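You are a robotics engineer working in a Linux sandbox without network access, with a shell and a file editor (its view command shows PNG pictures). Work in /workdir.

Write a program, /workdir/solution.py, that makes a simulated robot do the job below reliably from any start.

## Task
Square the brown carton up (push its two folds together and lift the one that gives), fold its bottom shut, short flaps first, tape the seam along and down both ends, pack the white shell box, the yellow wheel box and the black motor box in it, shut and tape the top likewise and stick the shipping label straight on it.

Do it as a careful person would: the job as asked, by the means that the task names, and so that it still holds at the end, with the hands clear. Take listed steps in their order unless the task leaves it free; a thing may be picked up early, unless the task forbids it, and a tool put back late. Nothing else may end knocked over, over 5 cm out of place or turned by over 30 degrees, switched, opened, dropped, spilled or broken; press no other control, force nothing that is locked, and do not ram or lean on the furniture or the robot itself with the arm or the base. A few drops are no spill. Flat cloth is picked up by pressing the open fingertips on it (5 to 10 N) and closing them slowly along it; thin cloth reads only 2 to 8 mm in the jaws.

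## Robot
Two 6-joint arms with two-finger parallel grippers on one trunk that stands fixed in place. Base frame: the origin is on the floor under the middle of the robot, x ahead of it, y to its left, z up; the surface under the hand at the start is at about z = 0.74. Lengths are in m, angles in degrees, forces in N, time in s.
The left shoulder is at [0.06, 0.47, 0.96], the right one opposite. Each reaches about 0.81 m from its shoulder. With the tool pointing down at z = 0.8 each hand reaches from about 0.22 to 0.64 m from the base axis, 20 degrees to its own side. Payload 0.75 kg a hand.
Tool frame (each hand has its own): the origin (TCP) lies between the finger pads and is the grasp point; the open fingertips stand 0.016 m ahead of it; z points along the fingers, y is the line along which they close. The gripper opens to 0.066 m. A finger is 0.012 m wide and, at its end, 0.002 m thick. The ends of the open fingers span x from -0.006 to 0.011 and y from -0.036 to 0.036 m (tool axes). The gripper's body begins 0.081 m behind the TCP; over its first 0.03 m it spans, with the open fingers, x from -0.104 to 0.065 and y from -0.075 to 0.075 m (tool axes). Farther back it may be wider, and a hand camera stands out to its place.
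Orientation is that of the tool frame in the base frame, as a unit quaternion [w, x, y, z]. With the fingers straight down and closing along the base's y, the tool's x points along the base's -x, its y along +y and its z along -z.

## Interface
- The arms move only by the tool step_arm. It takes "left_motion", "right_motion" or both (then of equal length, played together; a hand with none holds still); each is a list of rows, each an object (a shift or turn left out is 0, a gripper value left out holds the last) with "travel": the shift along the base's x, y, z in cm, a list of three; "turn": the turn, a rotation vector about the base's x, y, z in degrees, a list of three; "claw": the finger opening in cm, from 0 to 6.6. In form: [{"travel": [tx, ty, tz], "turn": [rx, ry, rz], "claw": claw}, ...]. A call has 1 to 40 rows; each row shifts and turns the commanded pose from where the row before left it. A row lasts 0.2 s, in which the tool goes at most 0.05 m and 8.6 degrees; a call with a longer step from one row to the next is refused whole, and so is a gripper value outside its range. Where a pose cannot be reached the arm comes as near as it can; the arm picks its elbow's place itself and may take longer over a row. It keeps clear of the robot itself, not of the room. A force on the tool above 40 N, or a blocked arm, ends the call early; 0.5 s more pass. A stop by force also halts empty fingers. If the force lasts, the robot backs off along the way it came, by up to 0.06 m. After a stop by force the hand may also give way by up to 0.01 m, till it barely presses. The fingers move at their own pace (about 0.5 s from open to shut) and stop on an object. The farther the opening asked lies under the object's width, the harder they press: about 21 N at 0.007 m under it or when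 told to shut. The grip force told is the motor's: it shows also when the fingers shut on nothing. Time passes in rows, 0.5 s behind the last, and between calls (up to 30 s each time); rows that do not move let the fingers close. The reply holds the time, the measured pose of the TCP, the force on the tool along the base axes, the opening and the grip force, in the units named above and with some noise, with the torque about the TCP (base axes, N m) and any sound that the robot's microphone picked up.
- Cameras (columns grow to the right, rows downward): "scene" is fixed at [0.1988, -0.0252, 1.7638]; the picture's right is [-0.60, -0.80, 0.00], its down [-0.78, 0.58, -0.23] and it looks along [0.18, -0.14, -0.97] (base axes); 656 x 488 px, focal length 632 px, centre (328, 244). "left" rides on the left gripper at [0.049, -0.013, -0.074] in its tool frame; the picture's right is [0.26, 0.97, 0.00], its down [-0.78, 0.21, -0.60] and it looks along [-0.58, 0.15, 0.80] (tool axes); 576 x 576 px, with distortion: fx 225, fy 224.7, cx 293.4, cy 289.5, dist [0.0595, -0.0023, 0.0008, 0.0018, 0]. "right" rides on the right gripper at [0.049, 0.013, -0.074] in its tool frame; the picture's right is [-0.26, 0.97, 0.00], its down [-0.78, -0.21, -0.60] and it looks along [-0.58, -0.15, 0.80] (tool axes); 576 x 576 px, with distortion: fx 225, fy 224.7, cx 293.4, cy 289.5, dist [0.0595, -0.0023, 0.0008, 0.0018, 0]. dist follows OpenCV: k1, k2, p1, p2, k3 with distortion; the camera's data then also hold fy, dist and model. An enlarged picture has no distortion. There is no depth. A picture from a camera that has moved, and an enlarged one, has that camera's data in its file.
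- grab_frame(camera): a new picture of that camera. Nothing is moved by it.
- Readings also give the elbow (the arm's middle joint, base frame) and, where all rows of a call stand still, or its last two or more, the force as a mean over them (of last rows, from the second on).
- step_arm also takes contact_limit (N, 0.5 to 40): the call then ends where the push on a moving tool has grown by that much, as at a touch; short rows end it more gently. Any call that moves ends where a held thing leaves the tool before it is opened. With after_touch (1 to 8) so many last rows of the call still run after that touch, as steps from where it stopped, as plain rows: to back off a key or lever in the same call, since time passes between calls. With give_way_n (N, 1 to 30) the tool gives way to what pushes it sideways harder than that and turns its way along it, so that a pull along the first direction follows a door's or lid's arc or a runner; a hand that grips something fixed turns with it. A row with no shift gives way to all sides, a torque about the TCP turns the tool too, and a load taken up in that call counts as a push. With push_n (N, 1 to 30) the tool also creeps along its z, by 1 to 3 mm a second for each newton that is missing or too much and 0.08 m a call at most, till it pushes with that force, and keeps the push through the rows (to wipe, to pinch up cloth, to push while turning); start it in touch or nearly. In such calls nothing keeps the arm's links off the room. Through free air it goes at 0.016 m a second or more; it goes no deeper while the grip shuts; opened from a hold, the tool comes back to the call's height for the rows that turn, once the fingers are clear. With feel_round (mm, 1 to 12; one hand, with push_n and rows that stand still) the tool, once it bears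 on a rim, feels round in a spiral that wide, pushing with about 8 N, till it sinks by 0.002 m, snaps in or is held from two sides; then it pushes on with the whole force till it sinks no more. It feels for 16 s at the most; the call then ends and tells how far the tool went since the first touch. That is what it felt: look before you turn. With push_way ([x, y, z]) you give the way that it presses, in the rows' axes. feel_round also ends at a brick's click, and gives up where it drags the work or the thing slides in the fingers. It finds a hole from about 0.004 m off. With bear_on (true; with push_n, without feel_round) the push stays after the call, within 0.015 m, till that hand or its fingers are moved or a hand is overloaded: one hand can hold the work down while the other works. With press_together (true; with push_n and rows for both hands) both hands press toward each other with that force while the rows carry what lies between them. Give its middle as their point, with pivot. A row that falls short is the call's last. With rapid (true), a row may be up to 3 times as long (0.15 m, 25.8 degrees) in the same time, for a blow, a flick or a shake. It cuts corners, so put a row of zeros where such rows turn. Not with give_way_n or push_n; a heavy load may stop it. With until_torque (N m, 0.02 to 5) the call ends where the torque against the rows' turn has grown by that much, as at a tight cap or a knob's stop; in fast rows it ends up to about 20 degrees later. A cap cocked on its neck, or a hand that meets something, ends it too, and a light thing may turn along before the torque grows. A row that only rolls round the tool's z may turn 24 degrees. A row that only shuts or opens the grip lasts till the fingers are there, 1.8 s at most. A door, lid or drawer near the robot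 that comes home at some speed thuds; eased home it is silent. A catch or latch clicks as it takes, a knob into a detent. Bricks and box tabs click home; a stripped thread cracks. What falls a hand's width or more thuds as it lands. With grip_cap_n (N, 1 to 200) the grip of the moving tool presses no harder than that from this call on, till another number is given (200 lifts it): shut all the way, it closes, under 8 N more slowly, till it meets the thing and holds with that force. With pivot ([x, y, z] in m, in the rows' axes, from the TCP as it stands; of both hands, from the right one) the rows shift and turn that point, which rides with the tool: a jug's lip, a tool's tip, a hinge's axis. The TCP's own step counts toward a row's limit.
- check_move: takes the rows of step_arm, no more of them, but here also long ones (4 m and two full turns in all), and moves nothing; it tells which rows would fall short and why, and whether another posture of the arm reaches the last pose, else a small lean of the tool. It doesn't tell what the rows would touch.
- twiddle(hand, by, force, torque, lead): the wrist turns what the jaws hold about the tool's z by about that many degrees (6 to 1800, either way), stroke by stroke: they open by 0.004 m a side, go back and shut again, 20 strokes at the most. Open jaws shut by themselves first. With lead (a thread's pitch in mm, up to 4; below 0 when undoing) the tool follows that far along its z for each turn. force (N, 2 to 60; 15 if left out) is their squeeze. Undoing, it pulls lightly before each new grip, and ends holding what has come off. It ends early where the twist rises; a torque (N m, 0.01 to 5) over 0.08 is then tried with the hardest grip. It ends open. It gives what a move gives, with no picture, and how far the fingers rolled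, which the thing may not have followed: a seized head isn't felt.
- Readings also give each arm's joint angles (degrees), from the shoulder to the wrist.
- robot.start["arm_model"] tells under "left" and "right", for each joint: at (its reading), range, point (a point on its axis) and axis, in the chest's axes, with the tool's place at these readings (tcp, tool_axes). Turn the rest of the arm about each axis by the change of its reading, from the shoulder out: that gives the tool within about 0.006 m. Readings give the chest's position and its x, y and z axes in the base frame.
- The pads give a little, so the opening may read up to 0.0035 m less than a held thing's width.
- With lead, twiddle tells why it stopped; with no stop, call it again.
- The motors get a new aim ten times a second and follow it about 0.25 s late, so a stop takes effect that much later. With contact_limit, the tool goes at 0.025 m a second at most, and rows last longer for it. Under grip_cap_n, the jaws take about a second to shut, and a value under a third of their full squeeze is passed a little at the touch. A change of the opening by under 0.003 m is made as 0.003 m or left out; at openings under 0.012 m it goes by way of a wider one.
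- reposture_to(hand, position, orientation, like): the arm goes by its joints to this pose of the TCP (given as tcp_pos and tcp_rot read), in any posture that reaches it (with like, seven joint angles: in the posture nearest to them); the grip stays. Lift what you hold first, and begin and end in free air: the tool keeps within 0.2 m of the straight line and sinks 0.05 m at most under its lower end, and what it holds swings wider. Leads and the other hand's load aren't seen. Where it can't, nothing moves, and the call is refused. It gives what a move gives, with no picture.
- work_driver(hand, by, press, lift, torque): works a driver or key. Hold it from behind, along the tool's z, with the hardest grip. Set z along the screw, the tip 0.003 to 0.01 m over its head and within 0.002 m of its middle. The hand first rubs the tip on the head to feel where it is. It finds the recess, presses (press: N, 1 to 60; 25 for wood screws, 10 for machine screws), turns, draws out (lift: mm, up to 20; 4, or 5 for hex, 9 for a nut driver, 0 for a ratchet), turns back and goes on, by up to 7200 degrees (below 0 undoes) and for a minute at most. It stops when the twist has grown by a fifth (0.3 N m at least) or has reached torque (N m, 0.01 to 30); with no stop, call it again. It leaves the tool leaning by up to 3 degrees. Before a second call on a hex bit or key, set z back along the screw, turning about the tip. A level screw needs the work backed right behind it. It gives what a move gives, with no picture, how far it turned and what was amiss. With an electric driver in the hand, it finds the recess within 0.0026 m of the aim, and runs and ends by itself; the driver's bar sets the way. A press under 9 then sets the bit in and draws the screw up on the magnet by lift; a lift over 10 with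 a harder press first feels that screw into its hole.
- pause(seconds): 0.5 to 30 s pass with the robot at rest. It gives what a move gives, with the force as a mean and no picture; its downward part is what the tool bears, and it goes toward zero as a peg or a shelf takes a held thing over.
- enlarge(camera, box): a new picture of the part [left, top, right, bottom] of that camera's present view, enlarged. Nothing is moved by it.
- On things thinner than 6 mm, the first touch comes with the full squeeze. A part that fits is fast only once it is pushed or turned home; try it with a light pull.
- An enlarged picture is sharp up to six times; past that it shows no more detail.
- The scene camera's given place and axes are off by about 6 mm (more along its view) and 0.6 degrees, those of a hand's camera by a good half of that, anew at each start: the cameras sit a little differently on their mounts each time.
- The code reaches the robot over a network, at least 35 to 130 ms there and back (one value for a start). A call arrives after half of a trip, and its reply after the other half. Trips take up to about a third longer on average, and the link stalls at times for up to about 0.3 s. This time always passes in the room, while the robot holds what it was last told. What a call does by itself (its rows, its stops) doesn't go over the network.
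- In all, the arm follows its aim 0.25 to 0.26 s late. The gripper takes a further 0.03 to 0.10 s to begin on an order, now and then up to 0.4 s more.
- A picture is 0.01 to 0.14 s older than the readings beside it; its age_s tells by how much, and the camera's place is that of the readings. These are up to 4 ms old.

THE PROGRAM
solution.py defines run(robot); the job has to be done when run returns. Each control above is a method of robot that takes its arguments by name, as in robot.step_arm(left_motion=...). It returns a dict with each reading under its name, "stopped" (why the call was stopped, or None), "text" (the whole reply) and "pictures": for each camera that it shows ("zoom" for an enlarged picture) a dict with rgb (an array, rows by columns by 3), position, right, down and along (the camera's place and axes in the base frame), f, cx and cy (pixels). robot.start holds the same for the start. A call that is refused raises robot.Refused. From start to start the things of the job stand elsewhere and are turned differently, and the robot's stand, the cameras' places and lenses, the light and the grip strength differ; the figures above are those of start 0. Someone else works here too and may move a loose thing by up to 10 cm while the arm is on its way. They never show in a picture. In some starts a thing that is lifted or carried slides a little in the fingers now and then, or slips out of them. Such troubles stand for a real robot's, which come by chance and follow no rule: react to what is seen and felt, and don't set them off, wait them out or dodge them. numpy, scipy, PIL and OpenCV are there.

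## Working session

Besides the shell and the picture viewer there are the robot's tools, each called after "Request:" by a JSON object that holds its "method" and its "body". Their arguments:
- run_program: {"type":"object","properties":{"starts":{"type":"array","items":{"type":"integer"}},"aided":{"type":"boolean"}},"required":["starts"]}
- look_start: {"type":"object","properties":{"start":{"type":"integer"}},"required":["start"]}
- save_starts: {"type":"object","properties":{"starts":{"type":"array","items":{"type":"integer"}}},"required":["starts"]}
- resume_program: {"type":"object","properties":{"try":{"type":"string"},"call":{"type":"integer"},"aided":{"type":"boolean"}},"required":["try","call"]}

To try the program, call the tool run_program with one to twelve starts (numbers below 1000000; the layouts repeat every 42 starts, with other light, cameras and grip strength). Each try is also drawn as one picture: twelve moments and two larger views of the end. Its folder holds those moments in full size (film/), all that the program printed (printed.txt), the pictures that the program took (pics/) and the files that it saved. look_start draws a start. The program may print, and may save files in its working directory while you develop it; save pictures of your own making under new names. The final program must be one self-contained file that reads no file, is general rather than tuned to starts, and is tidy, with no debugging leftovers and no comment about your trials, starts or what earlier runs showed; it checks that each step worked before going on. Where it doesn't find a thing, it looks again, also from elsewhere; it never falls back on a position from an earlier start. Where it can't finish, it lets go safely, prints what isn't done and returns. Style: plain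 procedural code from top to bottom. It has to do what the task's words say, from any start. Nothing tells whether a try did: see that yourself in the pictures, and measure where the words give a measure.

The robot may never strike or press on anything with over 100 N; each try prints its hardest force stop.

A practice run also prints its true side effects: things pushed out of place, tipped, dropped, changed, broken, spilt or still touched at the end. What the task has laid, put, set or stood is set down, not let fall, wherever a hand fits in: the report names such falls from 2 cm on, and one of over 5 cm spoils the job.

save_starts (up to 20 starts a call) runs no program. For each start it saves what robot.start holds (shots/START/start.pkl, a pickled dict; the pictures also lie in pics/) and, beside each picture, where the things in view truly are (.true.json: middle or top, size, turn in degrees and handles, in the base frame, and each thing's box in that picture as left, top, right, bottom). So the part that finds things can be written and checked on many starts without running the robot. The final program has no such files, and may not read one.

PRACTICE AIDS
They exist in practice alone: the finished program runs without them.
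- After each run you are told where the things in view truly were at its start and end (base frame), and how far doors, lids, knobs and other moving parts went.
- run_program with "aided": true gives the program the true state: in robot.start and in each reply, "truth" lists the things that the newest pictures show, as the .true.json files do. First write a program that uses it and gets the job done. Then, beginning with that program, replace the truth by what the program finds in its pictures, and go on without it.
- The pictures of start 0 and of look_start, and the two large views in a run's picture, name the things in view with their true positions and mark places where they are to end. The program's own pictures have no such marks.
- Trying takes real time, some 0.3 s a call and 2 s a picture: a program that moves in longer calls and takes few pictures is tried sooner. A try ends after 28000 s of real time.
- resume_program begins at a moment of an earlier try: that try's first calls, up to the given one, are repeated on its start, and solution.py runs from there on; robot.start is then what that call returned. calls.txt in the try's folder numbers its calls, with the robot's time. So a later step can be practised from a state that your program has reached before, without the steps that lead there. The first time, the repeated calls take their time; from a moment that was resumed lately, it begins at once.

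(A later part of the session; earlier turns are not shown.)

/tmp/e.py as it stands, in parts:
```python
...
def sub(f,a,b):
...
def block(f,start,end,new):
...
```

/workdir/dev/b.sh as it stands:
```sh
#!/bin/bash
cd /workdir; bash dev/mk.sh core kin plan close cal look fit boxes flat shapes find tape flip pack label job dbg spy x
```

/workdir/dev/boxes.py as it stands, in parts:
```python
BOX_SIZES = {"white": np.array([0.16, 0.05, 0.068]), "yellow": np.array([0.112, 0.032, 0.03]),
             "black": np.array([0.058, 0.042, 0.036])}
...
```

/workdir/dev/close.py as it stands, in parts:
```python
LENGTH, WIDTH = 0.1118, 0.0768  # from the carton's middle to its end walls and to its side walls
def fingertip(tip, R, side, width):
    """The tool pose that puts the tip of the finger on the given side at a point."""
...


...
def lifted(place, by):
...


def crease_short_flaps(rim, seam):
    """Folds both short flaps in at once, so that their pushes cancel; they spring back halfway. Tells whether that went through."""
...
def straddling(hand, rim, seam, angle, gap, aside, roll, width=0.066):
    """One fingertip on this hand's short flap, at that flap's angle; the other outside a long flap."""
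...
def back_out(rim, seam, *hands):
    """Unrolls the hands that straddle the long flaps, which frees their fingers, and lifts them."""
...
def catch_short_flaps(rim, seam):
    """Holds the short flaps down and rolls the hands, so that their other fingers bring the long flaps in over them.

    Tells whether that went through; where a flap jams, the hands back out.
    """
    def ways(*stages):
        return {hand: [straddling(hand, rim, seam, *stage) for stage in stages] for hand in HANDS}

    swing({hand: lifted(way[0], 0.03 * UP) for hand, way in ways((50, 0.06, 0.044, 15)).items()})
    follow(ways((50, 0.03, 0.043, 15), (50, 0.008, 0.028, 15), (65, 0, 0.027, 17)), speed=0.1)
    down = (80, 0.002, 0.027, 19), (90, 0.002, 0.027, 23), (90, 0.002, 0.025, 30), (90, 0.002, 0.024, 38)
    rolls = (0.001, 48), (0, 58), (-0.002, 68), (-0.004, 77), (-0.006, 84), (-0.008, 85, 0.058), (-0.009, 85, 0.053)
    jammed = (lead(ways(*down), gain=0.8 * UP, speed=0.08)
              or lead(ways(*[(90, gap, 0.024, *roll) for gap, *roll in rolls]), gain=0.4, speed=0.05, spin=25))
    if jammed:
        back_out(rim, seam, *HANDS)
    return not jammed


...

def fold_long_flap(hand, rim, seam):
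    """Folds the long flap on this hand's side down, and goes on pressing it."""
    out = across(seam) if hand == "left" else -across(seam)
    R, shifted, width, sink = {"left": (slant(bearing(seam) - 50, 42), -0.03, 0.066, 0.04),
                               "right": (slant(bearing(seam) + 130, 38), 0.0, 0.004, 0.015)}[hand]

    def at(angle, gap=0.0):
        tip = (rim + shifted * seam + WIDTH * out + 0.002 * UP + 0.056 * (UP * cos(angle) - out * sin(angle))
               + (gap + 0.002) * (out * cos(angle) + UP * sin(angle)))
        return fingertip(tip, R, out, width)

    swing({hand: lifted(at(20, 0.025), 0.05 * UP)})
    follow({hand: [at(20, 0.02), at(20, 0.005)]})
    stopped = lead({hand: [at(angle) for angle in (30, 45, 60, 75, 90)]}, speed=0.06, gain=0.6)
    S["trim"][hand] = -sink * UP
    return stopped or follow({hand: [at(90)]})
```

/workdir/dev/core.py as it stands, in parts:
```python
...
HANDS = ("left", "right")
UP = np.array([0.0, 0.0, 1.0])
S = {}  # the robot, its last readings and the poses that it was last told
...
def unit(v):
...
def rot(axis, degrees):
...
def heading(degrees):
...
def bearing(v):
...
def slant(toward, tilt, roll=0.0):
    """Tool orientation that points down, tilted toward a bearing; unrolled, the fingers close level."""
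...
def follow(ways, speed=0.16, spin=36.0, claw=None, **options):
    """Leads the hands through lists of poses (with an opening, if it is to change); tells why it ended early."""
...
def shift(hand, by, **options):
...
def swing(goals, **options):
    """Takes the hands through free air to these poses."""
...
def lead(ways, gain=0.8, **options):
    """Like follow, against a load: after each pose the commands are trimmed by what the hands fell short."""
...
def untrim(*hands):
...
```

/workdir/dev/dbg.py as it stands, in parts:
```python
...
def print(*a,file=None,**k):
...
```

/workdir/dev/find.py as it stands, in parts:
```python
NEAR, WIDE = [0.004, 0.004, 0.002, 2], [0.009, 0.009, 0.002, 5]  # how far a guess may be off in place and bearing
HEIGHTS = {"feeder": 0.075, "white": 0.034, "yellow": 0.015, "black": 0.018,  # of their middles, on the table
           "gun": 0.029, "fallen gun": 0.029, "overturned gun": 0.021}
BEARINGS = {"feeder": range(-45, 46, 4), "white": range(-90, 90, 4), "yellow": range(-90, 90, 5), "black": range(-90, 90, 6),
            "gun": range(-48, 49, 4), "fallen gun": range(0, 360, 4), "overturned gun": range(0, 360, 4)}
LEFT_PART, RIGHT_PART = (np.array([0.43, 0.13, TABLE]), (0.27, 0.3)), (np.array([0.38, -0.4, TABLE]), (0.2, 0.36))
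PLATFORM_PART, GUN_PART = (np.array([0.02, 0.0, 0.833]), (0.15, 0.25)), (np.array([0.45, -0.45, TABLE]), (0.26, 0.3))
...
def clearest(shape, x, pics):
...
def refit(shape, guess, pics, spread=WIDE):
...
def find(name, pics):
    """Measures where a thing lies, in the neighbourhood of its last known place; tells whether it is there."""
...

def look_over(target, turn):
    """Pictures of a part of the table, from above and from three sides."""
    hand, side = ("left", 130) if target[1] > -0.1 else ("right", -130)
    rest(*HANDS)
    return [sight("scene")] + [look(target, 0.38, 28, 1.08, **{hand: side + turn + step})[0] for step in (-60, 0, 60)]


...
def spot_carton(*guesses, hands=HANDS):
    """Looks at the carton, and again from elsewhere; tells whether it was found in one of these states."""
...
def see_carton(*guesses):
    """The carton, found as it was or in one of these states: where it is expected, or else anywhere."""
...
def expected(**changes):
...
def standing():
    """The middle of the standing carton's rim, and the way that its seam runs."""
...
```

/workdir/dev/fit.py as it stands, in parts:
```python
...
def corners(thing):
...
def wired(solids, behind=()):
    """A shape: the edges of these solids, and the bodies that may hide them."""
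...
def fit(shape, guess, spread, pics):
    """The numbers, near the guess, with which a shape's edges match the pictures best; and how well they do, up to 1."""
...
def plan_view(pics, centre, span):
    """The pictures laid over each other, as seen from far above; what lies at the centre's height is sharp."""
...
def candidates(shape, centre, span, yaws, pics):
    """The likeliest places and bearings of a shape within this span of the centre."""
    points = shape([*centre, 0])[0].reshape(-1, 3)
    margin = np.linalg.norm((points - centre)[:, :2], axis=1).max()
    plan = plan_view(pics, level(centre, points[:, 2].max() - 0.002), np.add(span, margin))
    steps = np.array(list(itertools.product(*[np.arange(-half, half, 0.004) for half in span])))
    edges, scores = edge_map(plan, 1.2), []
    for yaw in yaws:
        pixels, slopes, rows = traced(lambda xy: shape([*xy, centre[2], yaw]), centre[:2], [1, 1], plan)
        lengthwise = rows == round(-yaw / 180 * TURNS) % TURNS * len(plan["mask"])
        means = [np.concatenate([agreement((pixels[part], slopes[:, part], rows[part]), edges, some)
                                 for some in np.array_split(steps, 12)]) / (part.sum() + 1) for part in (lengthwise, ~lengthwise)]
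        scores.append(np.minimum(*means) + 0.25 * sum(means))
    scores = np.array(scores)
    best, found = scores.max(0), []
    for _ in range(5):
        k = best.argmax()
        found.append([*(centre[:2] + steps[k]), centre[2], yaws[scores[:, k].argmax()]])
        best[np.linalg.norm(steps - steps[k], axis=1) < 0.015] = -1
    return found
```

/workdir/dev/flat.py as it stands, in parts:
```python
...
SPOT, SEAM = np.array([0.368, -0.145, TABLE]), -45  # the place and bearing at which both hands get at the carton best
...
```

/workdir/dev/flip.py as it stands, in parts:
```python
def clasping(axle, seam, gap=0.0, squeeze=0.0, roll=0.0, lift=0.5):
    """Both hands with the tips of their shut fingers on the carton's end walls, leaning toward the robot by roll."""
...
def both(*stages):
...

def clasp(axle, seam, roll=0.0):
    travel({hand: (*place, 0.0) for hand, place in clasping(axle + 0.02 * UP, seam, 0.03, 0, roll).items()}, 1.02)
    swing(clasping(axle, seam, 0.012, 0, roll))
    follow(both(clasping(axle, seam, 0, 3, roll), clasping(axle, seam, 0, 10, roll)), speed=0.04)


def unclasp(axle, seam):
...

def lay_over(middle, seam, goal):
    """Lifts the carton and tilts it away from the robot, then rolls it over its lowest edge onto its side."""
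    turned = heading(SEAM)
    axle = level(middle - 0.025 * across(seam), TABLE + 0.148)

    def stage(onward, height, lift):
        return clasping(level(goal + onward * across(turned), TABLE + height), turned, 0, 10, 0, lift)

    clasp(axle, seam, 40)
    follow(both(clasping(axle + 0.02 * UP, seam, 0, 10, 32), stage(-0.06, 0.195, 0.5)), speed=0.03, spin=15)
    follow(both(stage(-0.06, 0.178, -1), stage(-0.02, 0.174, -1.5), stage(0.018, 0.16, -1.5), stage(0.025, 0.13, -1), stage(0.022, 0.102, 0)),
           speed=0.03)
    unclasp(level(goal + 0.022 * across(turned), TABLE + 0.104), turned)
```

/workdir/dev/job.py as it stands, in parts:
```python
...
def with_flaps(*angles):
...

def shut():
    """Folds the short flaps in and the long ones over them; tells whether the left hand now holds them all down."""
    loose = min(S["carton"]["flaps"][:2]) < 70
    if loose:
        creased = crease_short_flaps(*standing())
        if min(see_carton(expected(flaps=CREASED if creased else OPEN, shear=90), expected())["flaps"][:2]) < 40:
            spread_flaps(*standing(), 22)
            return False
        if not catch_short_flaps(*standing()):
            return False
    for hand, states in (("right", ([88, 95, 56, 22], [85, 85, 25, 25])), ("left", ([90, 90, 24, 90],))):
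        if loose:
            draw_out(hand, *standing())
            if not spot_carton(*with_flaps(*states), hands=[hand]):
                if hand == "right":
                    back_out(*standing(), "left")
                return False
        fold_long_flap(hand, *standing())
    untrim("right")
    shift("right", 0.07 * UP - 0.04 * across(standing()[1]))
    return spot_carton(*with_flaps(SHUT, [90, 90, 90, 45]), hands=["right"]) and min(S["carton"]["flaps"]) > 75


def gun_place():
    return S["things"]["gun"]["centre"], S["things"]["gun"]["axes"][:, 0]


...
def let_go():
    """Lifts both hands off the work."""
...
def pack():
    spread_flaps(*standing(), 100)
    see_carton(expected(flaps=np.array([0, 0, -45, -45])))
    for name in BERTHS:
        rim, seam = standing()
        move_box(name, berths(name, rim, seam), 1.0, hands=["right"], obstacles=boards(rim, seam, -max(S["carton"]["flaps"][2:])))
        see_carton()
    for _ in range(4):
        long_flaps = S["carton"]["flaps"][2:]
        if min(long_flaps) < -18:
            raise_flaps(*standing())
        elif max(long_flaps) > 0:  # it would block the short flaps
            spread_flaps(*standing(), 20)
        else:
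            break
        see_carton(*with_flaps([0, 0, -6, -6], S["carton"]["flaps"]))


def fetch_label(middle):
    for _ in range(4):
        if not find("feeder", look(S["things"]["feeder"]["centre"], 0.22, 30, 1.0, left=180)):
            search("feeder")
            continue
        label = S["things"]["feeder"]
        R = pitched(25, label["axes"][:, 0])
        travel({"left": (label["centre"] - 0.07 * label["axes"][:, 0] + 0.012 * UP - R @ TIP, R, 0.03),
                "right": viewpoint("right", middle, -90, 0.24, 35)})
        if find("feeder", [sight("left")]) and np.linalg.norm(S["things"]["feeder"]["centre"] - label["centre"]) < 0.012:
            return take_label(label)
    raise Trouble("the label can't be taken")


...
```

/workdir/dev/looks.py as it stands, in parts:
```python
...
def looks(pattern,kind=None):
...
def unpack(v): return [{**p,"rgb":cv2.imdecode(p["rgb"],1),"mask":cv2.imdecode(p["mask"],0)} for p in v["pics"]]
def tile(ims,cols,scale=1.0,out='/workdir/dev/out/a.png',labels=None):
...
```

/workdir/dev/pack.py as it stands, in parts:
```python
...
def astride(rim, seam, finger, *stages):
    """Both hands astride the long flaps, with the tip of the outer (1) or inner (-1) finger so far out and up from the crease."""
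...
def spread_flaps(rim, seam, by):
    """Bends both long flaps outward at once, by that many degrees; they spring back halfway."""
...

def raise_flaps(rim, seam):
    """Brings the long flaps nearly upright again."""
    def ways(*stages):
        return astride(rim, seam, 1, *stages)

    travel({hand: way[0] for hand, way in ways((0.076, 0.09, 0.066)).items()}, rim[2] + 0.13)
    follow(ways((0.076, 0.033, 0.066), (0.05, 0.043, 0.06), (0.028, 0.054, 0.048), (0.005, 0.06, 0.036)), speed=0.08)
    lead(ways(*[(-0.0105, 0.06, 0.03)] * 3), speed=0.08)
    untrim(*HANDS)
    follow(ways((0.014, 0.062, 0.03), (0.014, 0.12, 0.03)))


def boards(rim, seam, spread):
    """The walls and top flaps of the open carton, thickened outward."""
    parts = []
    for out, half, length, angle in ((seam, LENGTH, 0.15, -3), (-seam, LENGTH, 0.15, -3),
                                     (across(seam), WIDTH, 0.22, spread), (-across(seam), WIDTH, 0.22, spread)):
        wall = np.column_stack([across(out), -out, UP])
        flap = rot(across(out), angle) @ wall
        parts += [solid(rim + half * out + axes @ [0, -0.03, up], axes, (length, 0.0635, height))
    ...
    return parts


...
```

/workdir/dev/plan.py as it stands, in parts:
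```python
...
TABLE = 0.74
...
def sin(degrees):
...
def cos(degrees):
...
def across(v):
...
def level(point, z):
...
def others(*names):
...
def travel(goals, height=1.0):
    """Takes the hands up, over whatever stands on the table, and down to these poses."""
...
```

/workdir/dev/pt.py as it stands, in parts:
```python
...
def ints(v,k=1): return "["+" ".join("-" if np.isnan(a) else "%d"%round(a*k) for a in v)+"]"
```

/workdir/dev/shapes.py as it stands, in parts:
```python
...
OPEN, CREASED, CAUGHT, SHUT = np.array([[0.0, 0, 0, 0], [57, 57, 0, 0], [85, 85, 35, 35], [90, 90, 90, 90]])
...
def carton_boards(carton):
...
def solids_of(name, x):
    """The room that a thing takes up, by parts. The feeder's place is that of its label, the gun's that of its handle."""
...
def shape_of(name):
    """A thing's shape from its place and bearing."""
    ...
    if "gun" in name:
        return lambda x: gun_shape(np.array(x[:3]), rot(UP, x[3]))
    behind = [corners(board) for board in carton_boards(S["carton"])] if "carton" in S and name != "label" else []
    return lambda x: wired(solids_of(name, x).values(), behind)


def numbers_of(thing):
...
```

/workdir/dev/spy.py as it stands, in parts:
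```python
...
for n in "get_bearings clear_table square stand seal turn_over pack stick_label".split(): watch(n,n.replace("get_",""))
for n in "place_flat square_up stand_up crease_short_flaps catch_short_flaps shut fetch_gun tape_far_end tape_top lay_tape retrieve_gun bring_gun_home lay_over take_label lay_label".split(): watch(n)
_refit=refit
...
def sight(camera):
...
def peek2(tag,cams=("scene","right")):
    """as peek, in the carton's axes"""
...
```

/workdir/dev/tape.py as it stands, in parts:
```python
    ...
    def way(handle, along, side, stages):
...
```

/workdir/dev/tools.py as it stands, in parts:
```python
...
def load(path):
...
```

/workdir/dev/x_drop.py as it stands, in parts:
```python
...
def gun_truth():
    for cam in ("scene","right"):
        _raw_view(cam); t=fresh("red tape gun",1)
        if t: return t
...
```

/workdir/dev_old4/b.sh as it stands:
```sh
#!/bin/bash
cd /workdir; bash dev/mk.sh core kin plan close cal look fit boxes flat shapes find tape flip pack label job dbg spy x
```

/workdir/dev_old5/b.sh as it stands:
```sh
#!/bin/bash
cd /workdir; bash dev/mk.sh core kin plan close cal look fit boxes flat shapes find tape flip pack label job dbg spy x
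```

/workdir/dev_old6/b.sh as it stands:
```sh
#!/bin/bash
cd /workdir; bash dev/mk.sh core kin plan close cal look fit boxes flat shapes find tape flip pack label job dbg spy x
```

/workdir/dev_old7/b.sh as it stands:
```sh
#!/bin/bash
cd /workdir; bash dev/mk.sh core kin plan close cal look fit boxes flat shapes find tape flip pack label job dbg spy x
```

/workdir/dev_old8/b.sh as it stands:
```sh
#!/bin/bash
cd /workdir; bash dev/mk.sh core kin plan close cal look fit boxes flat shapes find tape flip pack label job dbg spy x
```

```bash
cd /workdir; cat /tmp/e.py; python3 - <<'E'
exec(open('/tmp/e.py').read())
block('close','def fold_long_flap(','@@END@@','') if False else None
s=open('dev/close.py').read()
i=s.index('def fold_long_flap(')
s=s[:i]+'''def fold_long_flaps(rim, seam, *hands):
    """Folds the long flaps on these hands' sides down, and goes on pressing them."""
    def at(hand, angle, gap=0.0):
        out, R, shifted, width = {"left": (across(seam), slant(bearing(seam) - 50, 42), -0.03, 0.066),
                                  "right": (-across(seam), slant(bearing(seam) + 130, 38), 0.0, 0.004)}[hand]
        tip = (rim + shifted * seam + WIDTH * out + 0.002 * UP + 0.056 * (UP * cos(angle) - out * sin(angle))
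               + (gap + 0.002) * (out * cos(angle) + UP * sin(angle)))
        return fingertip(tip, R, out, width)

    swing({hand: lifted(at(hand, 20, 0.025), 0.05 * UP) for hand in hands})
    follow({hand: [at(hand, 20, 0.02), at(hand, 20, 0.005)] for hand in hands})
    if not lead({hand: [at(hand, angle) for angle in (30, 45, 60, 75, 90)] for hand in hands}, speed=0.06, gain=0.6):
        S["trim"].update({hand: (-0.04 if hand == "left" else -0.015) * UP for hand in hands})
        follow({hand: [at(hand, 90)] for hand in hands})
'''
a=s.index('    rolls = (0.001, 48)'); b=s.index('    if jammed:')
s=s[:a]+'''    rolls = [(90, gap, 0.024, roll) for gap, roll in ((0.001, 48), (0, 58), (-0.002, 68), (-0.004, 77), (-0.005, 84))]
    pinch = [straddling("left", rim, seam, 90, gap, 0.024, 85, width) for gap, width in ((-0.008, 0.058), (-0.009, 0.053))]
    jammed = (lead(ways(*down), gain=0.8 * UP, speed=0.08) or lead(ways(*rolls), gain=0.4, speed=0.05, spin=25)
              or lead({"left": pinch}, gain=0.4, speed=0.05))
'''+s[b:]
open('dev/close.py','w').write(s)
E
cat > /tmp/v3.py <<'E'
exec(open('/workdir/dev/pt.py').read())
from multiprocessing import Pool
S["things"]={}
def feeder(v):
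    pics=unpack(v); S["things"]=v["things"]; S["carton"]=v["carton"]; g=numbers_of(v["guess"]); sh=shape_of("feeder"); out=[]
    for d in ([0,0],[.015,0],[-.015,0],[0,.015],[0,-.015],[.03,0],[-.03,0],[0,.03],[0,-.03],[.05,.05],[-.05,-.05]):
        x,q=fit(sh,g+[*d,0,0],NEAR,pics); out.append("%d/%d"%(q*100,np.linalg.norm(x[:3]-g[:3]-[*d,0])*1e3))
    return v["run"]+" "+" ".join(out)
def black(vs):
    out=[]
    for v,g in vs:
        pics=unpack(v); S["things"]=dict(v["things"]); S["carton"]=v["carton"]
        behind=[corners(b) for b in carton_boards(S["carton"])]
        for occl in (0,1):
            bb=behind+[corners(t) for t in others("black")]*occl
            x,q=refit(lambda x: wired(solids_of("black",x).values(),bb),g,pics); out.append("%d/%d"%(q*100,np.linalg.norm(x[:3]-g[:3])*1e3))
    return vs[0][0]["run"]+" "+" ".join(out)
F=[];B=[]
for run in ["132_start%d"%s for s in (0,10,16,20,23,25,27,28)]:
    L=looks(run,"thing"); f=[v for v in L if v["name"]=="feeder"]
    F+=f[1:2]
    b=[v for v in L if v["name"]=="black" and v["step"]=="pack"][-1]; y=[v for v in L if v["name"]=="yellow" and v["step"]=="pack"][-1]
    B.append([(b,numbers_of(b["guess"])),(y,numbers_of(b["guess"]))])
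with Pool(4) as p:
    print("\n".join(p.map(feeder,F))); print("\n".join(p.map(black,B)))
E
python3 /tmp/v3.py; grep -h "feeder.*moved" runs/1[23]*/log.txt | awk -F'moved' '{print $2}' | tr -d '[]' | awk '{if ($1*$1+$2*$2>400) print}' | head; python3 - <<'E'
import json,glob,numpy as np
P={}
for f in glob.glob('/workdir/shots/*/pics/*scene.true.json'):
    d=json.load(open(f)); d=d if isinstance(d,list) else d.get("things",d)
    for t in d:
        if "box" in t["name"] or "label" in t["name"]: P.setdefault(t["name"],[]).append(t.get("centre") or t.get("middle"))
for k,v in P.items(): print(k,len(v),np.min(v,0),np.max(v,0))
E
```

```text
import re
def sub(f,a,b):
    s=open('dev/'+f).read(); assert s.count(a)==1,(f,a,s.count(a)); open('dev/'+f,'w').write(s.replace(a,b))
def block(f,start,end,new):
    s=open('dev/'+f).read(); i=s.index(start); j=s.index(end,i) if end else len(s); open('dev/'+f,'w').write(s[:i]+new+s[j:])
132_start0 41/3 39/13 37/16 38/14 38/16 17/7 32/24 23/10 14/4 7/8 13/7
132_start10 36/6 35/10 34/11 33/15 32/17 17/7 23/2 18/8 13/6 9/10 14/3
132_start16 45/2 42/15 43/14 43/14 42/15 18/5 26/11 25/3 20/3 5/7 14/4
132_start20 34/3 29/9 33/9 31/14 31/15 22/5 21/2 21/6 11/2 7/8 11/5
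132_start23 41/3 37/16 39/12 39/12 37/17 20/4 21/6 25/10 18/3 21/5 16/6
132_start25 40/4 35/18 39/11 38/14 36/16 16/8 32/25 21/7 15/4 16/8 13/3
132_start27 26/5 24/11 30/2 23/16 23/15 14/11 28/14 18/10 10/0 6/9 9/4
132_start0 47/8 47/8 19/24 19/24
132_start10 39/9 41/9 17/24 17/24
132_start16 36/11 35/11 20/26 20/26
132_start20 49/5 49/5 16/10 17/11
132_start23 48/9 48/9 19/12 17/10
132_start25 36/8 44/7 17/8 17/8
132_start27 31/1 39/2 9/7 9/7
132_start28 22/10 37/13 17/10 15/6
white shell box 60 [ 0.282 -0.053  0.774] [0.557 0.331 0.774]
yellow wheel box 60 [ 0.226 -0.031  0.755] [0.476 0.303 0.755]
black motor box 60 [ 0.228 -0.059  0.758] [0.568 0.345 0.758]
shipping label 60 [0.401 0.064 0.815] [0.587 0.307 0.815]
label feeder 57 [0.439 0.061 0.777] [0.625 0.308 0.777]
```

```bash
cd /workdir; cat > /tmp/v4.py <<'E'
exec(open('/workdir/dev/pt.py').read())
v=looks("132_start27","survey")[0]; pics=unpack(v); S["things"]={}
sh=shape_of("white"); c,span=LEFT_PART
for x in candidates(sh,c+0.034*UP,span,BEARINGS["white"],pics)+[[0.495,0.141,0.776,-29]]:
    y,q=fit(sh,x,NEAR,clearest(sh,x,pics)); print(ints(x[:3],1e3),x[3],ints(y[:3],1e3),"%.2f"%q)
plan=plan_view(pics,level(c,0.806),np.add(span,0.09))
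tile([np.uint8(plan["rgb"])],1,2)
E
python3 /tmp/v4.py
```

```text
[300 282 774] -90 [309 281 774] 0.15
[576 322 774] -90 [574 321 775] 0.18
[216 422 774] -90 [216 423 774] 0.39
[360 338 774] 2 [361 337 774] 0.07
[268 322 774] -90 [265 319 773] 0.14
[495 141 776] -29 [495 141 777] 0.44
```

View /workdir/dev/out/a.png

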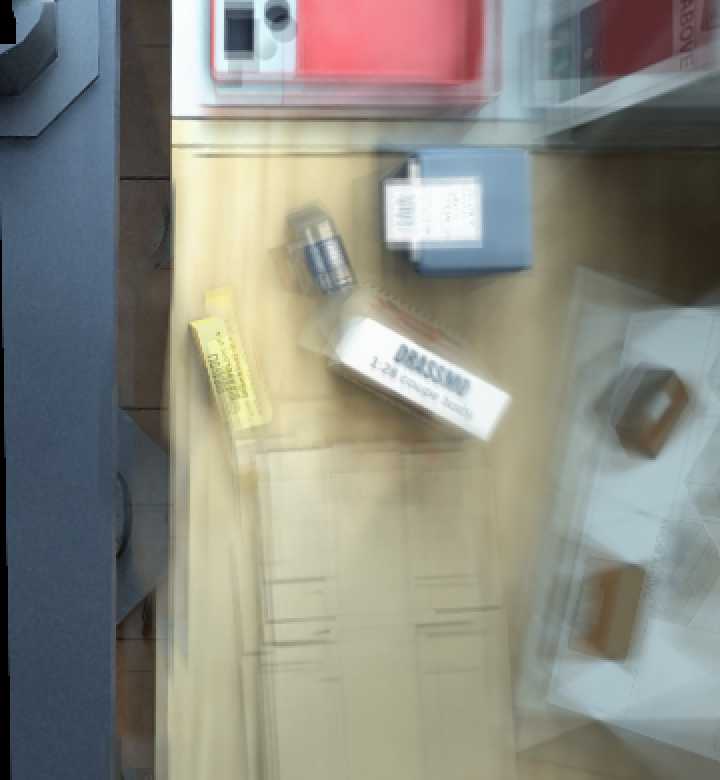

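```bash
cd /workdir; cat > /tmp/v4.py <<'E'
src=open('/workdir/dev/pt.py').read()
exec(src)
exec(open('/workdir/dev/fit.py').read().replace("for _ in range(5):\n        k = best","for _ in range(25):\n        k = best"))
from multiprocessing import Pool
names={"white":"white shell box","yellow":"yellow wheel box","black":"black motor box","feeder":"shipping label","gun":"red tape gun"}
def one(run):
    v=looks(run,"survey")[0]; pics=unpack(v); S["things"]={}; out=[]
    for n,tn in names.items():
        t=v["true"].get(tn)
        if not t: out.append("-"); continue
        sh=shape_of(n); c,span=RIGHT_PART if n=="gun" else (np.array([0.43,0.12,TABLE]),(0.24,0.27))
        C=np.array(candidates(sh,c+HEIGHTS[n]*UP,span,BEARINGS[n],pics)); tc=np.array(t["handles"][0] if n=="gun" else t["centre"])
        k=np.nonzero(np.linalg.norm(C[:,:2]-tc[:2],axis=1)<0.02)[0]; out.append(str(k[0]) if len(k) else "X")
    return run+" "+" ".join(out)
runs=[r.split('/')[-1] for r in sorted(glob.glob('/workdir/runs/12[89]_start*')+glob.glob('/workdir/runs/132_start*'))]
t=time.time()
with Pool(6) as p: print(" | ".join(p.map(one,runs)))
print(time.time()-t)
E
nproc; python3 /tmp/v4.py
```

```text
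2
128_start1 0 0 0 0 0 | 128_start12 0 0 0 0 0 | 128_start14 0 0 0 0 0 | 128_start2 0 0 0 0 0 | 128_start21 0 0 0 0 0 | 128_start26 0 0 0 0 0 | 128_start3 0 0 0 0 0 | 128_start38 0 0 1 0 0 | 128_start4 0 0 0 0 0 | 128_start7 0 0 0 0 0 | 128_start9 0 0 0 0 0 | 129_start11 0 0 0 0 0 | 129_start13 0 0 0 0 0 | 129_start14 0 0 0 0 0 | 129_start15 0 0 0 0 0 | 129_start17 0 0 0 0 0 | 129_start18 0 0 0 0 0 | 129_start19 0 0 0 0 0 | 129_start5 0 0 0 0 0 | 129_start6 0 0 0 0 0 | 129_start7 0 0 0 0 0 | 129_start8 0 0 0 0 0 | 132_start0 0 0 0 0 0 | 132_start10 0 0 0 0 0 | 132_start16 0 0 0 0 0 | 132_start20 0 0 0 0 0 | 132_start22 0 0 1 0 0 | 132_start23 0 0 0 0 0 | 132_start25 0 0 16 0 0 | 132_start27 18 0 0 0 0 | 132_start28 0 0 1 0 0 | 132_start29 0 0 0 0 0 | 132_start30 0 0 0 0 0
168.8988049030304
```

```bash
cd /workdir; python3 - <<'E'
exec(open('/tmp/e.py').read())
block('job.py','def shut():','def gun_place','''def recentre():
    """Slides the standing carton back to where both hands get at it, if it has strayed."""
    middle, seam = S["carton"]["middle"], standing()[1]
    goal = level(SPOT, middle[2])
    if np.linalg.norm(goal - middle) > 0.035 or seam @ heading(SEAM) < cos(12):
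        slide(middle, seam, goal, heading(SEAM))
        see_carton(expected(middle=goal, axes=rot(UP, SEAM)), expected())


def fold_loose_flaps():
    """Folds the short flaps in and the long ones over them, hand by hand; tells whether that went through."""
    creased = crease_short_flaps(*standing())
    if min(see_carton(expected(flaps=CREASED if creased else OPEN, shear=90), expected())["flaps"][:2]) < 40:
        spread_flaps(*standing(), 22)
        return False
    if not catch_short_flaps(*standing()):
        return False
    for hand, states in (("right", ([88, 95, 56, 22], [85, 85, 25, 25])), ("left", ([90, 90, 24, 90],))):
        draw_out(hand, *standing())
        if not spot_carton(*with_flaps(*states), hands=[hand]):
            if hand == "right":
                back_out(*standing(), "left")
            return False
        fold_long_flaps(*standing(), hand)
    return True


def shut():
    """Shuts the flaps; tells whether the left hand now holds them all down."""
    recentre()
    if min(S["carton"]["flaps"][:2]) > 70:
        fold_long_flaps(*standing(), *HANDS)
    elif not fold_loose_flaps():
        return False
    untrim("right")
    shift("right", 0.07 * UP - 0.04 * across(standing()[1]))
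    return spot_carton(*with_flaps(SHUT, [90, 90, 90, 45]), hands=["right"]) and min(S["carton"]["flaps"]) > 75


''')
sub('flip.py','def lay_over(','''def slide(middle, seam, goal, turned):
    """Slides the standing carton over the table to another place and bearing."""
    low = 0.015 * UP
    clasp(middle - low, seam, squeeze=6)
    follow(both(*[clasping(middle - low + (goal - middle) * share, unit(seam + (turned - seam) * share), 0, 6, 0, -1)
                  for share in (0.25, 0.5, 0.75, 1)]), speed=0.04, spin=15)
    unclasp(goal - low, turned)


def lay_over(''')
sub('flip.py','def clasp(axle, seam, roll=0.0):','def clasp(axle, seam, roll=0.0, squeeze=10):')
sub('flip.py','clasping(axle, seam, 0, 10, roll)), speed=0.04)','clasping(axle, seam, 0, squeeze, roll)), speed=0.04)')
sub('flip.py','''    low = 0.015 * UP
    clasp(middle - low, seam, squeeze=6)
    follow(both(*[clasping(middle - low + (goal - middle) * share, unit(seam + (turned - seam) * share), 0, 6, 0, -1)
                  for share in (0.25, 0.5, 0.75, 1)]), speed=0.04, spin=15)
    unclasp(goal - low, turned)''','''    clasp(middle, seam, squeeze=7)
    follow(both(*[clasping(middle + (goal - middle) * share, unit(seam + (turned - seam) * share), 0, 7, 0, 0)
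                  for share in (0.25, 0.5, 0.75, 1)]), speed=0.04, spin=15)
    unclasp(goal, turned)''')
sub('shapes.py','''    behind = [corners(board) for board in carton_boards(S["carton"])] if "carton" in S and name != "label" else []
    return lambda x: wired(solids_of(name, x).values(), behind)''','''    screens = carton_boards(S["carton"]) if "carton" in S and name != "label" else []
    behind = [corners(thing) for thing in screens + (others(name) if name in BOX_SIZES else [])]
    return lambda x: wired(solids_of(name, x).values(), behind)''')
sub('find.py','(np.array([0.43, 0.13, TABLE]), (0.27, 0.3))','(np.array([0.43, 0.12, TABLE]), (0.24, 0.27))')
sub('find.py','def look_over(','''def unmoved(name, pics):
    """Whether a thing still lies where it was last seen."""
    guess = numbers_of(S["things"][name])
    x, quality = fit(shape_of(name), guess, NEAR, pics)
    return quality > 0.19 and np.linalg.norm(x[:3] - guess[:3]) < 0.013


def look_over(''')
sub('job.py','''if find("feeder", [sight("left")]) and np.linalg.norm(S["things"]["feeder"]["centre"] - label["centre"]) < 0.012:''','''if unmoved("feeder", [sight("left")]):''')
block('pack.py','def raise_flaps(','def boards(','''def raise_flaps(rim, seam, angles):
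    """Brings the long flaps nearly upright again; one that stands well enough is only backed, near its crease."""
    def ways(*stages):
        pushes = astride(rim, seam, 1, *stages)
        backs = astride(rim, seam, 1, *[(max(aside, 0.002), 0.02 if up < 0.07 else up, width) for aside, up, width in stages])
        return {hand: (pushes if angle < min(angles) + 12 or angle < -30 else backs)[hand] for hand, angle in zip(HANDS, angles)}

    travel({hand: way[0] for hand, way in ways((0.076, 0.09, 0.066)).items()}, rim[2] + 0.13)
    follow(ways((0.076, 0.033, 0.066), (0.05, 0.043, 0.06), (0.028, 0.054, 0.048), (0.005, 0.06, 0.036)), speed=0.08)
    lead(ways(*[(-0.0105, 0.06, 0.03)] * 3), speed=0.08)
    untrim(*HANDS)
    follow(ways((0.014, 0.062, 0.03), (0.014, 0.12, 0.03)))


''')
sub('job.py','raise_flaps(*standing())','raise_flaps(*standing(), long_flaps)')
sub('spy.py','"place_flat square_up','"slide raise_flaps place_flat square_up')
E
cat > dev/x.py <<'E'
TAIL=40; LIMIT=1500
_draw_out=draw_out
def draw_out(h,*a):
    peek2("before",("scene",)); _draw_out(h,*a); peek2("after",("scene",))
def body():
    rim,seam=standing()
    catch_short_flaps(rim,seam)
    draw_out("right",*standing()); spot_carton(*with_flaps([88, 95, 56, 22], [85, 85, 25, 25]), hands=["right"])
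    back_out(*standing(),"left"); let_go(); see_carton(*with_flaps(SHUT, CAUGHT, CREASED, OPEN))
    m,seam=S["carton"]["middle"],standing()[1]; goal=m+[0.02,0.05,0]
    slide(m,seam,goal,heading(-20)); see_carton(expected(middle=goal, axes=rot(UP,-20)))
    print(shut())
E
bash dev/b.sh
```

```text
(no output)
```

Request:
{"method": "resume_program", "body": {"try": "132_start22", "call": 134, "aided": true}}

```text
start 22: the program ran to its end; ended at 464 s after 127 calls; force stops 0; side effects: parcel back bottom is still touched; parcel front bottom is still touched; sold shell is still touched; sold wheels is still touched; sold motor is still touched; picture: runs/136_start22/film.png
truly, at the start (base frame, m): white shell box middle [0.392, 0.026, 0.774], turned 9.0 degrees; brown carton inside top [0.382, -0.135, 0.818], turned -91.0 degrees; yellow wheel box middle [0.453, 0.133, 0.755], turned 81.0 degrees; black motor box middle [0.365, 0.234, 0.758], turned -4.0 degrees; shipping label middle [0.558, 0.145, 0.815], turned -90.0 degrees; brown carton left bottom flap middle [0.342, -0.099, 0.748], turned to 0.0 degrees (shut 90.0, open 0.0); brown carton front bottom flap middle [0.338, -0.134, 0.742], turned to 0.0 degrees (shut 90.0, open 0.0); brown carton left wall middle [0.427, -0.1, 0.748], turned to 2.0 degrees (shut 90.0, open 0.0); brown carton back bottom flap middle [0.336, -0.284, 0.751], turned to 0.0 degrees (shut 90.0, open 0.0); brown carton back wall middle [0.425, -0.285, 0.751], turned to 178.0 degrees (shut 90.0, open 0.0); brown carton left top flap middle [0.512, -0.101, 0.748], turned to 0.0 degrees (shut 90.0, open 0.0); brown carton front top flap middle [0.515, -0.137, 0.742], turned to 0.0 degrees (shut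 90.0, open 0.0); label feeder middle [0.596, 0.145, 0.777], turned -90.0 degrees; brown carton back top flap middle [0.514, -0.287, 0.751], turned to 0.0 degrees (shut 90.0, open 0.0); red tote middle [0.475, 0.42, 0.754], turned -90.0 degrees
truly, at the end (base frame, m): brown carton middle [0.425, -0.09, 0.866], turned 137.0 degrees; white shell box middle [-0.082, -0.005, 0.867], turned -90.0 degrees; brown carton inside top [0.373, -0.146, 0.911], turned 137.0 degrees; yellow wheel box middle [0.005, 0.04, 0.848], turned -90.0 degrees; black motor box middle [0.006, -0.072, 0.851], turned -90.0 degrees; shipping label middle [0.558, 0.145, 0.815], turned -90.0 degrees; brown carton right bottom flap middle [0.316, -0.095, 0.913], turned to 90.0 degrees (shut 90.0, open 0.0); brown carton front bottom flap middle [0.4, -0.118, 0.918], turned to 88.9 degrees (shut 90.0, open 0.0); brown carton back bottom flap middle [0.342, -0.17, 0.917], turned to 90.3 degrees (shut 90.0, open 0.0); brown carton right wall middle [0.289, -0.068, 0.866], turned to 87.4 degrees (shut 90.0, open 0.0); brown carton back wall middle [0.317, -0.198, 0.866], turned to 92.6 degrees (shut 90.0, open 0.0); brown carton left bottom flap middle [0.426, -0.193, 0.913], turned to 90.0 degrees (shut 90.0, open 0.0); brown carton right top flap middle [0.289, -0.068, 0.781], turned to 0.0 degrees (shut 90.0, open 0.0); brown carton front top flap middle [0.426, -0.089, 0.778], turned to -1.7 degrees (shut 90.0, open 0.0); brown carton left wall middle [0.453, -0.22, 0.866], turned to 87.4 degrees (shut 90.0, open 0.0); brown carton back top flap middle [0.317, -0.198, 0.778], turned to 0.1 degrees (shut 90.0, open 0.0)
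truly, parts that move: brown carton left bottom flap turns from 90 (shut) to 0 (open) degrees: 0 at the start, 0 to 106.9 on the way, 90 at the end; brown carton front bottom flap turns from 90 (shut) to 0 (open) degrees: 0 at the start, 0 to 88.9 on the way, 88.9 at the end; brown carton left wall turns from 90 (shut) to 0 (open) degrees: 2 at the start, 2 to 91.4 on the way, 87.4 at the end; brown carton back bottom flap turns from 90 (shut) to 0 (open) degrees: 0 at the start, -6.4 to 90.4 on the way, 90.3 at the end; brown carton back wall turns from 90 (shut) to 0 (open) degrees: 178 at the start, 88.6 to 178 on the way, 92.6 at the end; brown carton left top flap turns from 90 (shut) to 0 (open) degrees: 0 at the start, 0 to 0 on the way, -0 at the end; brown carton front top flap turns from 90 (shut) to 0 (open) degrees: 0 at the start, -2.3 to 6.3 on the way, -1.7 at the end; brown carton back top flap turns from 90 (shut) to 0 (open) degrees: 0 at the start, -4 to 3.4 on the way, 0.1 at the end
restored 133 call 134
## MARK catch_short_flaps True call 148 t=284.1
before l e[4 2 8] F[5 7 14] g0 r e[0 2 1] F[0 -11 8] g0 | [0 -3 1] 2.0 th87 [96 94 52 48]
after  l e[4 0 3] F[3 0 16] g0 r e[0 1 -1] F[1 2 -2] g0 | [0 -5 1] 2.1 th88 [89 102 54 24]
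   std [373 -156 865] -43.9 th87 [88 96 55 23] q[37 30] err [0 2 -1] -0.0 -0 [-1 -6 1 -1]
   std [378 -141 865] -30.8 th90 [64 61 22 22] q[24 32 33 25] err [0 3 -2] -0.0 -0 [-19 -22 -1 -1]
## MARK slide call 172 t=327.8
   std [362 -109 866] -33.0 th90 [59 61 21 22] q[36] err [-1 1 -1] -0.2 0 [-24 -22 -2 -1]
## MARK slide call 186 t=357.2
   std [368 -148 866] -44.3 th90 [52 60 22 24] q[29 29 29 29] err [0 2 0] 0.0 0 [-30 -23 -1 1]
## MARK crease_short_flaps True call 197 t=383.2
   std [368 -145 866] -47.2 th90 [47 57 25 23] q[22 31 25 31] err [0 2 0] -0.1 0 [-36 -27 -2 1]
## MARK catch_short_flaps True call 217 t=411.1
before l e[4 3 4] F[7 0 10] g0 r e[-1 -1 1] F[0 -7 4] g0 | [3 2 0] 0.8 th89 [94 102 56 44]
after  l e[3 0 3] F[2 0 16] g0 r e[-1 0 -1] F[0 0 -2] g0 | [4 -1 0] 1.3 th89 [88 104 57 24]
   std [369 -147 865] -46.0 th89 [88 96 58 25] q[40 32] err [0 2 -1] 0.0 -0 [0 -8 1 1]
before l e[4 3 2] F[-5 5 17] g0 r e[0 4 3] F[4 -8 19] g0 | [1 7 1] 1.9 th87 [90 104 58 90]
after  l e[-3 0 3] F[-10 4 -4] g0 r e[-2 5 3] F[2 -3 19] g0 | [-1 8 1] 3.6 th87 [90 90 32 90]
   std [373 -137 866] -43.2 th88 [90 90 29 91] q[36] err [-1 3 0] -0.6 1 [0 0 -3 1]
   std [371 -143 866] -42.8 th87 [90 90 90 88] q[46 36] err [0 1 0] -0.1 0 [0 0 1 -2]
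## MARK shut True call 260 t=462.2
True
## END call 261 rss 144
```

```bash
cd /workdir; cat > dev/x.py <<'E'
TAIL=40; LIMIT=1500
def body():
    rim,seam=standing()
    spread_flaps(rim,seam,60); peek2("spread",("scene",))
    raise_flaps(rim,seam,[-28,-5]); peek2("raised",("scene",))
E
bash dev/b.sh; cp solution.py /tmp/s1.py
```

```text
(no output)
```

Request:
{"method": "resume_program", "body": {"try": "132_start22", "call": 134, "aided": true}}

```text
start 22: the program ran to its end; ended at 293 s after 17 calls; force stops 0; side effects: parcel front bottom is still touched; sold shell is still touched; sold wheels is still touched; sold motor is still touched; parcel back bottom is still touched; picture: runs/137_start22/film.png
truly, at the start (base frame, m): white shell box middle [0.392, 0.026, 0.774], turned 9.0 degrees; brown carton inside top [0.382, -0.135, 0.818], turned -91.0 degrees; yellow wheel box middle [0.453, 0.133, 0.755], turned 81.0 degrees; black motor box middle [0.365, 0.234, 0.758], turned -4.0 degrees; shipping label middle [0.558, 0.145, 0.815], turned -90.0 degrees; brown carton left bottom flap middle [0.342, -0.099, 0.748], turned to 0.0 degrees (shut 90.0, open 0.0); brown carton front bottom flap middle [0.338, -0.134, 0.742], turned to 0.0 degrees (shut 90.0, open 0.0); brown carton left wall middle [0.427, -0.1, 0.748], turned to 2.0 degrees (shut 90.0, open 0.0); brown carton back bottom flap middle [0.336, -0.284, 0.751], turned to 0.0 degrees (shut 90.0, open 0.0); brown carton back wall middle [0.425, -0.285, 0.751], turned to 178.0 degrees (shut 90.0, open 0.0); brown carton left top flap middle [0.512, -0.101, 0.748], turned to 0.0 degrees (shut 90.0, open 0.0); brown carton front top flap middle [0.515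, -0.137, 0.742], turned to 0.0 degrees (shut 90.0, open 0.0); label feeder middle [0.596, 0.145, 0.777], turned -90.0 degrees; brown carton back top flap middle [0.514, -0.287, 0.751], turned to 0.0 degrees (shut 90.0, open 0.0); red tote middle [0.475, 0.42, 0.754], turned -90.0 degrees
truly, at the end (base frame, m): brown carton middle [0.441, -0.083, 0.946], turned 140.0 degrees; white shell box middle [-0.081, -0.006, 0.867], turned -90.0 degrees; brown carton inside top [0.396, -0.138, 0.999], turned 140.0 degrees; yellow wheel box middle [0.005, 0.04, 0.848], turned -90.0 degrees; black motor box middle [0.006, -0.072, 0.851], turned -90.0 degrees; shipping label middle [0.558, 0.145, 0.815], turned -90.0 degrees; brown carton front bottom flap middle [0.446, -0.079, 1.035], turned to 4.7 degrees (shut 90.0, open 0.0); brown carton back bottom flap middle [0.352, -0.191, 1.051], turned to 4.8 degrees (shut 90.0, open 0.0); brown carton right bottom flap middle [0.337, -0.085, 1.022], turned to 57.3 degrees (shut 90.0, open 0.0); brown carton back wall middle [0.344, -0.201, 0.963], turned to 90.1 degrees (shut 90.0, open 0.0); brown carton left bottom flap middle [0.459, -0.188, 1.021], turned to 56.8 degrees (shut 90.0, open 0.0); brown carton right wall middle [0.307, -0.07, 0.956], turned to 89.9 degrees (shut 90.0, open 0.0); brown carton back top flap middle [0.335, -0.209, 0.875], turned to -3.8 degrees (shut 90.0, open 0.0); brown carton left wall middle [0.478, -0.214, 0.954], turned to 89.9 degrees (shut 90.0, open 0.0); brown carton front top flap middle [0.434, -0.091, 0.858], turned to 1.0 degrees (shut 90.0, open 0.0); brown carton right top flap middle [0.3, -0.077, 0.871], turned to 0.0 degrees (shut 90.0, open 0.0)
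truly, parts that move: brown carton left bottom flap turns from 90 (shut) to 0 (open) degrees: 0 at the start, 0 to 56.9 on the way, 56.8 at the end; brown carton front bottom flap turns from 90 (shut) to 0 (open) degrees: 0 at the start, -25.1 to 4.7 on the way, 4.7 at the end; brown carton left wall turns from 90 (shut) to 0 (open) degrees: 2 at the start, 2 to 92.1 on the way, 89.9 at the end; brown carton back bottom flap turns from 90 (shut) to 0 (open) degrees: 0 at the start, -65.1 to 4.9 on the way, 4.8 at the end; brown carton back wall turns from 90 (shut) to 0 (open) degrees: 178 at the start, 87.9 to 178 on the way, 90.1 at the end; brown carton left top flap turns from 90 (shut) to 0 (open) degrees: 0 at the start, 0 to 0 on the way, -0 at the end; brown carton front top flap turns from 90 (shut) to 0 (open) degrees: 0 at the start, 0 to 10.7 on the way, 1 at the end; brown carton back top flap turns from 90 (shut) to 0 (open) degrees: 0 at the start, -4.9 to 0.2 on the way, -3.8 at the end
restored 136 call 134
spread l e[0 0 -3] F[-13 2 -5] g0 r e[0 -1 -3] F[0 1 -4] g0 | [0 31 1] -3.4 th92 [57 57 -8 -31]
  !! call 146 stopped in row 1 (left hand): the arm was blocked (hand on something outside); the commanded pose is now the measured one
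## MARK raise_flaps call 149 t=293.0
raised l e[-4 15 2] F[-6 5 -6] g2 r e[3 -2 1] F[0 -3 -2] g0 | [3 20 89] 6.0 th90 [57 57 5 5] TILT 6
## END call 151 rss 90
```

```bash
cd /workdir; cat > dev/x.py <<'E'
TAIL=40; LIMIT=1500
def body():
    rim,seam=standing()
    back_out(rim,seam,*HANDS); let_go(); peek2("free",("scene",))
    fold_long_flaps(rim,seam,*HANDS); peek2("folded",("scene",))
    untrim("right"); shift("right", 0.07 * UP - 0.04 * across(standing()[1])); peek2("held",("scene",))
E
bash dev/b.sh
```

```text
(no output)
```

Request:
{"method": "resume_program", "body": {"try": "132_start22", "call": 148, "aided": true}}

```text
start 22: the program ran to its end; ended at 304 s after 17 calls; force stops 1, the hardest at 48 N; side effects: parcel front bottom is still touched; sold shell is still touched; sold wheels is still touched; sold motor is still touched; picture: runs/138_start22/film.png
truly, at the start (base frame, m): white shell box middle [0.392, 0.026, 0.774], turned 9.0 degrees; brown carton inside top [0.382, -0.135, 0.818], turned -91.0 degrees; yellow wheel box middle [0.453, 0.133, 0.755], turned 81.0 degrees; black motor box middle [0.365, 0.234, 0.758], turned -4.0 degrees; shipping label middle [0.558, 0.145, 0.815], turned -90.0 degrees; brown carton left bottom flap middle [0.342, -0.099, 0.748], turned to 0.0 degrees (shut 90.0, open 0.0); brown carton front bottom flap middle [0.338, -0.134, 0.742], turned to 0.0 degrees (shut 90.0, open 0.0); brown carton left wall middle [0.427, -0.1, 0.748], turned to 2.0 degrees (shut 90.0, open 0.0); brown carton back bottom flap middle [0.336, -0.284, 0.751], turned to 0.0 degrees (shut 90.0, open 0.0); brown carton back wall middle [0.425, -0.285, 0.751], turned to 178.0 degrees (shut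 90.0, open 0.0); brown carton left top flap middle [0.512, -0.101, 0.748], turned to 0.0 degrees (shut 90.0, open 0.0); brown carton front top flap middle [0.515, -0.137, 0.742], turned to 0.0 degrees (shut 90.0, open 0.0); label feeder middle [0.596, 0.145, 0.777], turned -90.0 degrees; brown carton back top flap middle [0.514, -0.287, 0.751], turned to 0.0 degrees (shut 90.0, open 0.0); red tote middle [0.475, 0.42, 0.754], turned -90.0 degrees
truly, at the end (base frame, m): brown carton middle [0.425, -0.082, 0.866], turned 142.0 degrees; white shell box middle [-0.081, -0.006, 0.867], turned -90.0 degrees; yellow wheel box middle [0.005, 0.04, 0.848], turned -90.0 degrees; black motor box middle [0.006, -0.072, 0.851], turned -90.0 degrees; shipping label middle [0.558, 0.145, 0.815], turned -90.0 degrees; brown carton front bottom flap middle [0.407, -0.106, 0.941], turned to 51.0 degrees (shut 90.0, open 0.0); brown carton right bottom flap middle [0.32, -0.098, 0.915], turned to 87.0 degrees (shut 90.0, open 0.0); brown carton back bottom flap middle [0.344, -0.188, 0.949], turned to 32.2 degrees (shut 90.0, open 0.0); brown carton right wall middle [0.29, -0.075, 0.866], turned to 89.9 degrees (shut 90.0, open 0.0); brown carton left bottom flap middle [0.437, -0.188, 0.915], turned to 87.0 degrees (shut 90.0, open 0.0); brown carton back wall middle [0.332, -0.204, 0.866], turned to 90.1 degrees (shut 90.0, open 0.0); brown carton right top flap middle [0.29, -0.075, 0.782], turned to 0.0 degrees (shut 90.0, open 0.0); brown carton front top flap middle [0.424, -0.084, 0.778], turned to 2.8 degrees (shut 90.0, open 0.0); brown carton back top flap middle [0.331, -0.204, 0.778], turned to -0.3 degrees (shut 90.0, open 0.0); label feeder middle [0.596, 0.145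, 0.777], turned -90.0 degrees
truly, parts that move: brown carton left bottom flap turns from 90 (shut) to 0 (open) degrees: 0 at the start, 0 to 93.2 on the way, 87 at the end; brown carton front bottom flap turns from 90 (shut) to 0 (open) degrees: 0 at the start, 0 to 59.1 on the way, 51 at the end; brown carton left wall turns from 90 (shut) to 0 (open) degrees: 2 at the start, 2 to 90.1 on the way, 89.9 at the end; brown carton back bottom flap turns from 90 (shut) to 0 (open) degrees: 0 at the start, 0 to 61.5 on the way, 32.2 at the end; brown carton back wall turns from 90 (shut) to 0 (open) degrees: 178 at the start, 89.9 to 178 on the way, 90.1 at the end; brown carton left top flap turns from 90 (shut) to 0 (open) degrees: 0 at the start, 0 to 0 on the way, -0 at the end; brown carton front top flap turns from 90 (shut) to 0 (open) degrees: 0 at the start, 0 to 4 on the way, 2.8 at the end; brown carton back top flap turns from 90 (shut) to 0 (open) degrees: 0 at the start, -3.4 to 1 on the way, -0.3 at the end
restored 135 call 151
free   l e[-1 -3 -5] F[0 1 -4] g0 r e[0 0 -2] F[0 0 -3] g0 | [-10 -2 1] 6.4 th90 [83 84 22 26]
  !! call 162 stopped in row 2 (right hand): the force on the tool passed its limit at 48 N (the readings are from after the stop); the commanded pose is now the measured one
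folded l e[1 2 4] F[-4 1 -1] g0 r e[0 -1 3] F[-1 -3 -2] g0 | [-7 10 1] 8.2 th90 [88 87 54 57]
held   l e[1 3 6] F[2 0 0] g0 r e[0 0 -1] F[0 1 -5] g0 | [-6 9 1] 8.3 th90 [87 87 51 32]
## END call 168 rss 89
```

```bash
cd /workdir; python3 - <<'E'
exec(open('/tmp/e.py').read())
old=open('dev_old8/close.py').read()
block('close.py','def fold_long_flaps(',None,old[old.index('def fold_long_flap('):]+'''

def fold_caught_flaps(rim, seam):
    """Folds long flaps down that lie over the short ones already; the left hand first keeps the carton from being pushed away."""
    out = across(seam)
    brace = fingertip(rim + (WIDTH + 0.013) * out - 0.008 * UP, slant(bearing(seam) - 50, 42), out, 0.004)
    travel({"left": lifted(brace, 0.02 * out)}, rim[2] + 0.13)
    follow({"left": [brace]}, speed=0.06)
    fold_long_flap("right", rim, seam)
    shift("left", 0.04 * out + 0.08 * UP)
    fold_long_flap("left", rim, seam)
''')
sub('job.py','fold_long_flaps(*standing(), hand)','fold_long_flap(hand, *standing())')
sub('job.py','fold_long_flaps(*standing(), *HANDS)','fold_caught_flaps(*standing())')
E
cat > dev/x.py <<'E'
TAIL=40; LIMIT=1500
_f=fold_long_flap
def fold_long_flap(*a):
    peek2("before",("scene",)); _f(*a); peek2("after",("scene",))
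def body():
    rim,seam=standing()
    back_out(rim,seam,*HANDS); let_go(); see_carton(*with_flaps(SHUT, CAUGHT, CREASED, OPEN))
    fold_caught_flaps(*standing())
    untrim("right"); shift("right", 0.07 * UP - 0.04 * across(standing()[1])); peek2("held",("scene",))
E
bash dev/b.sh
```

```text
(no output)
```

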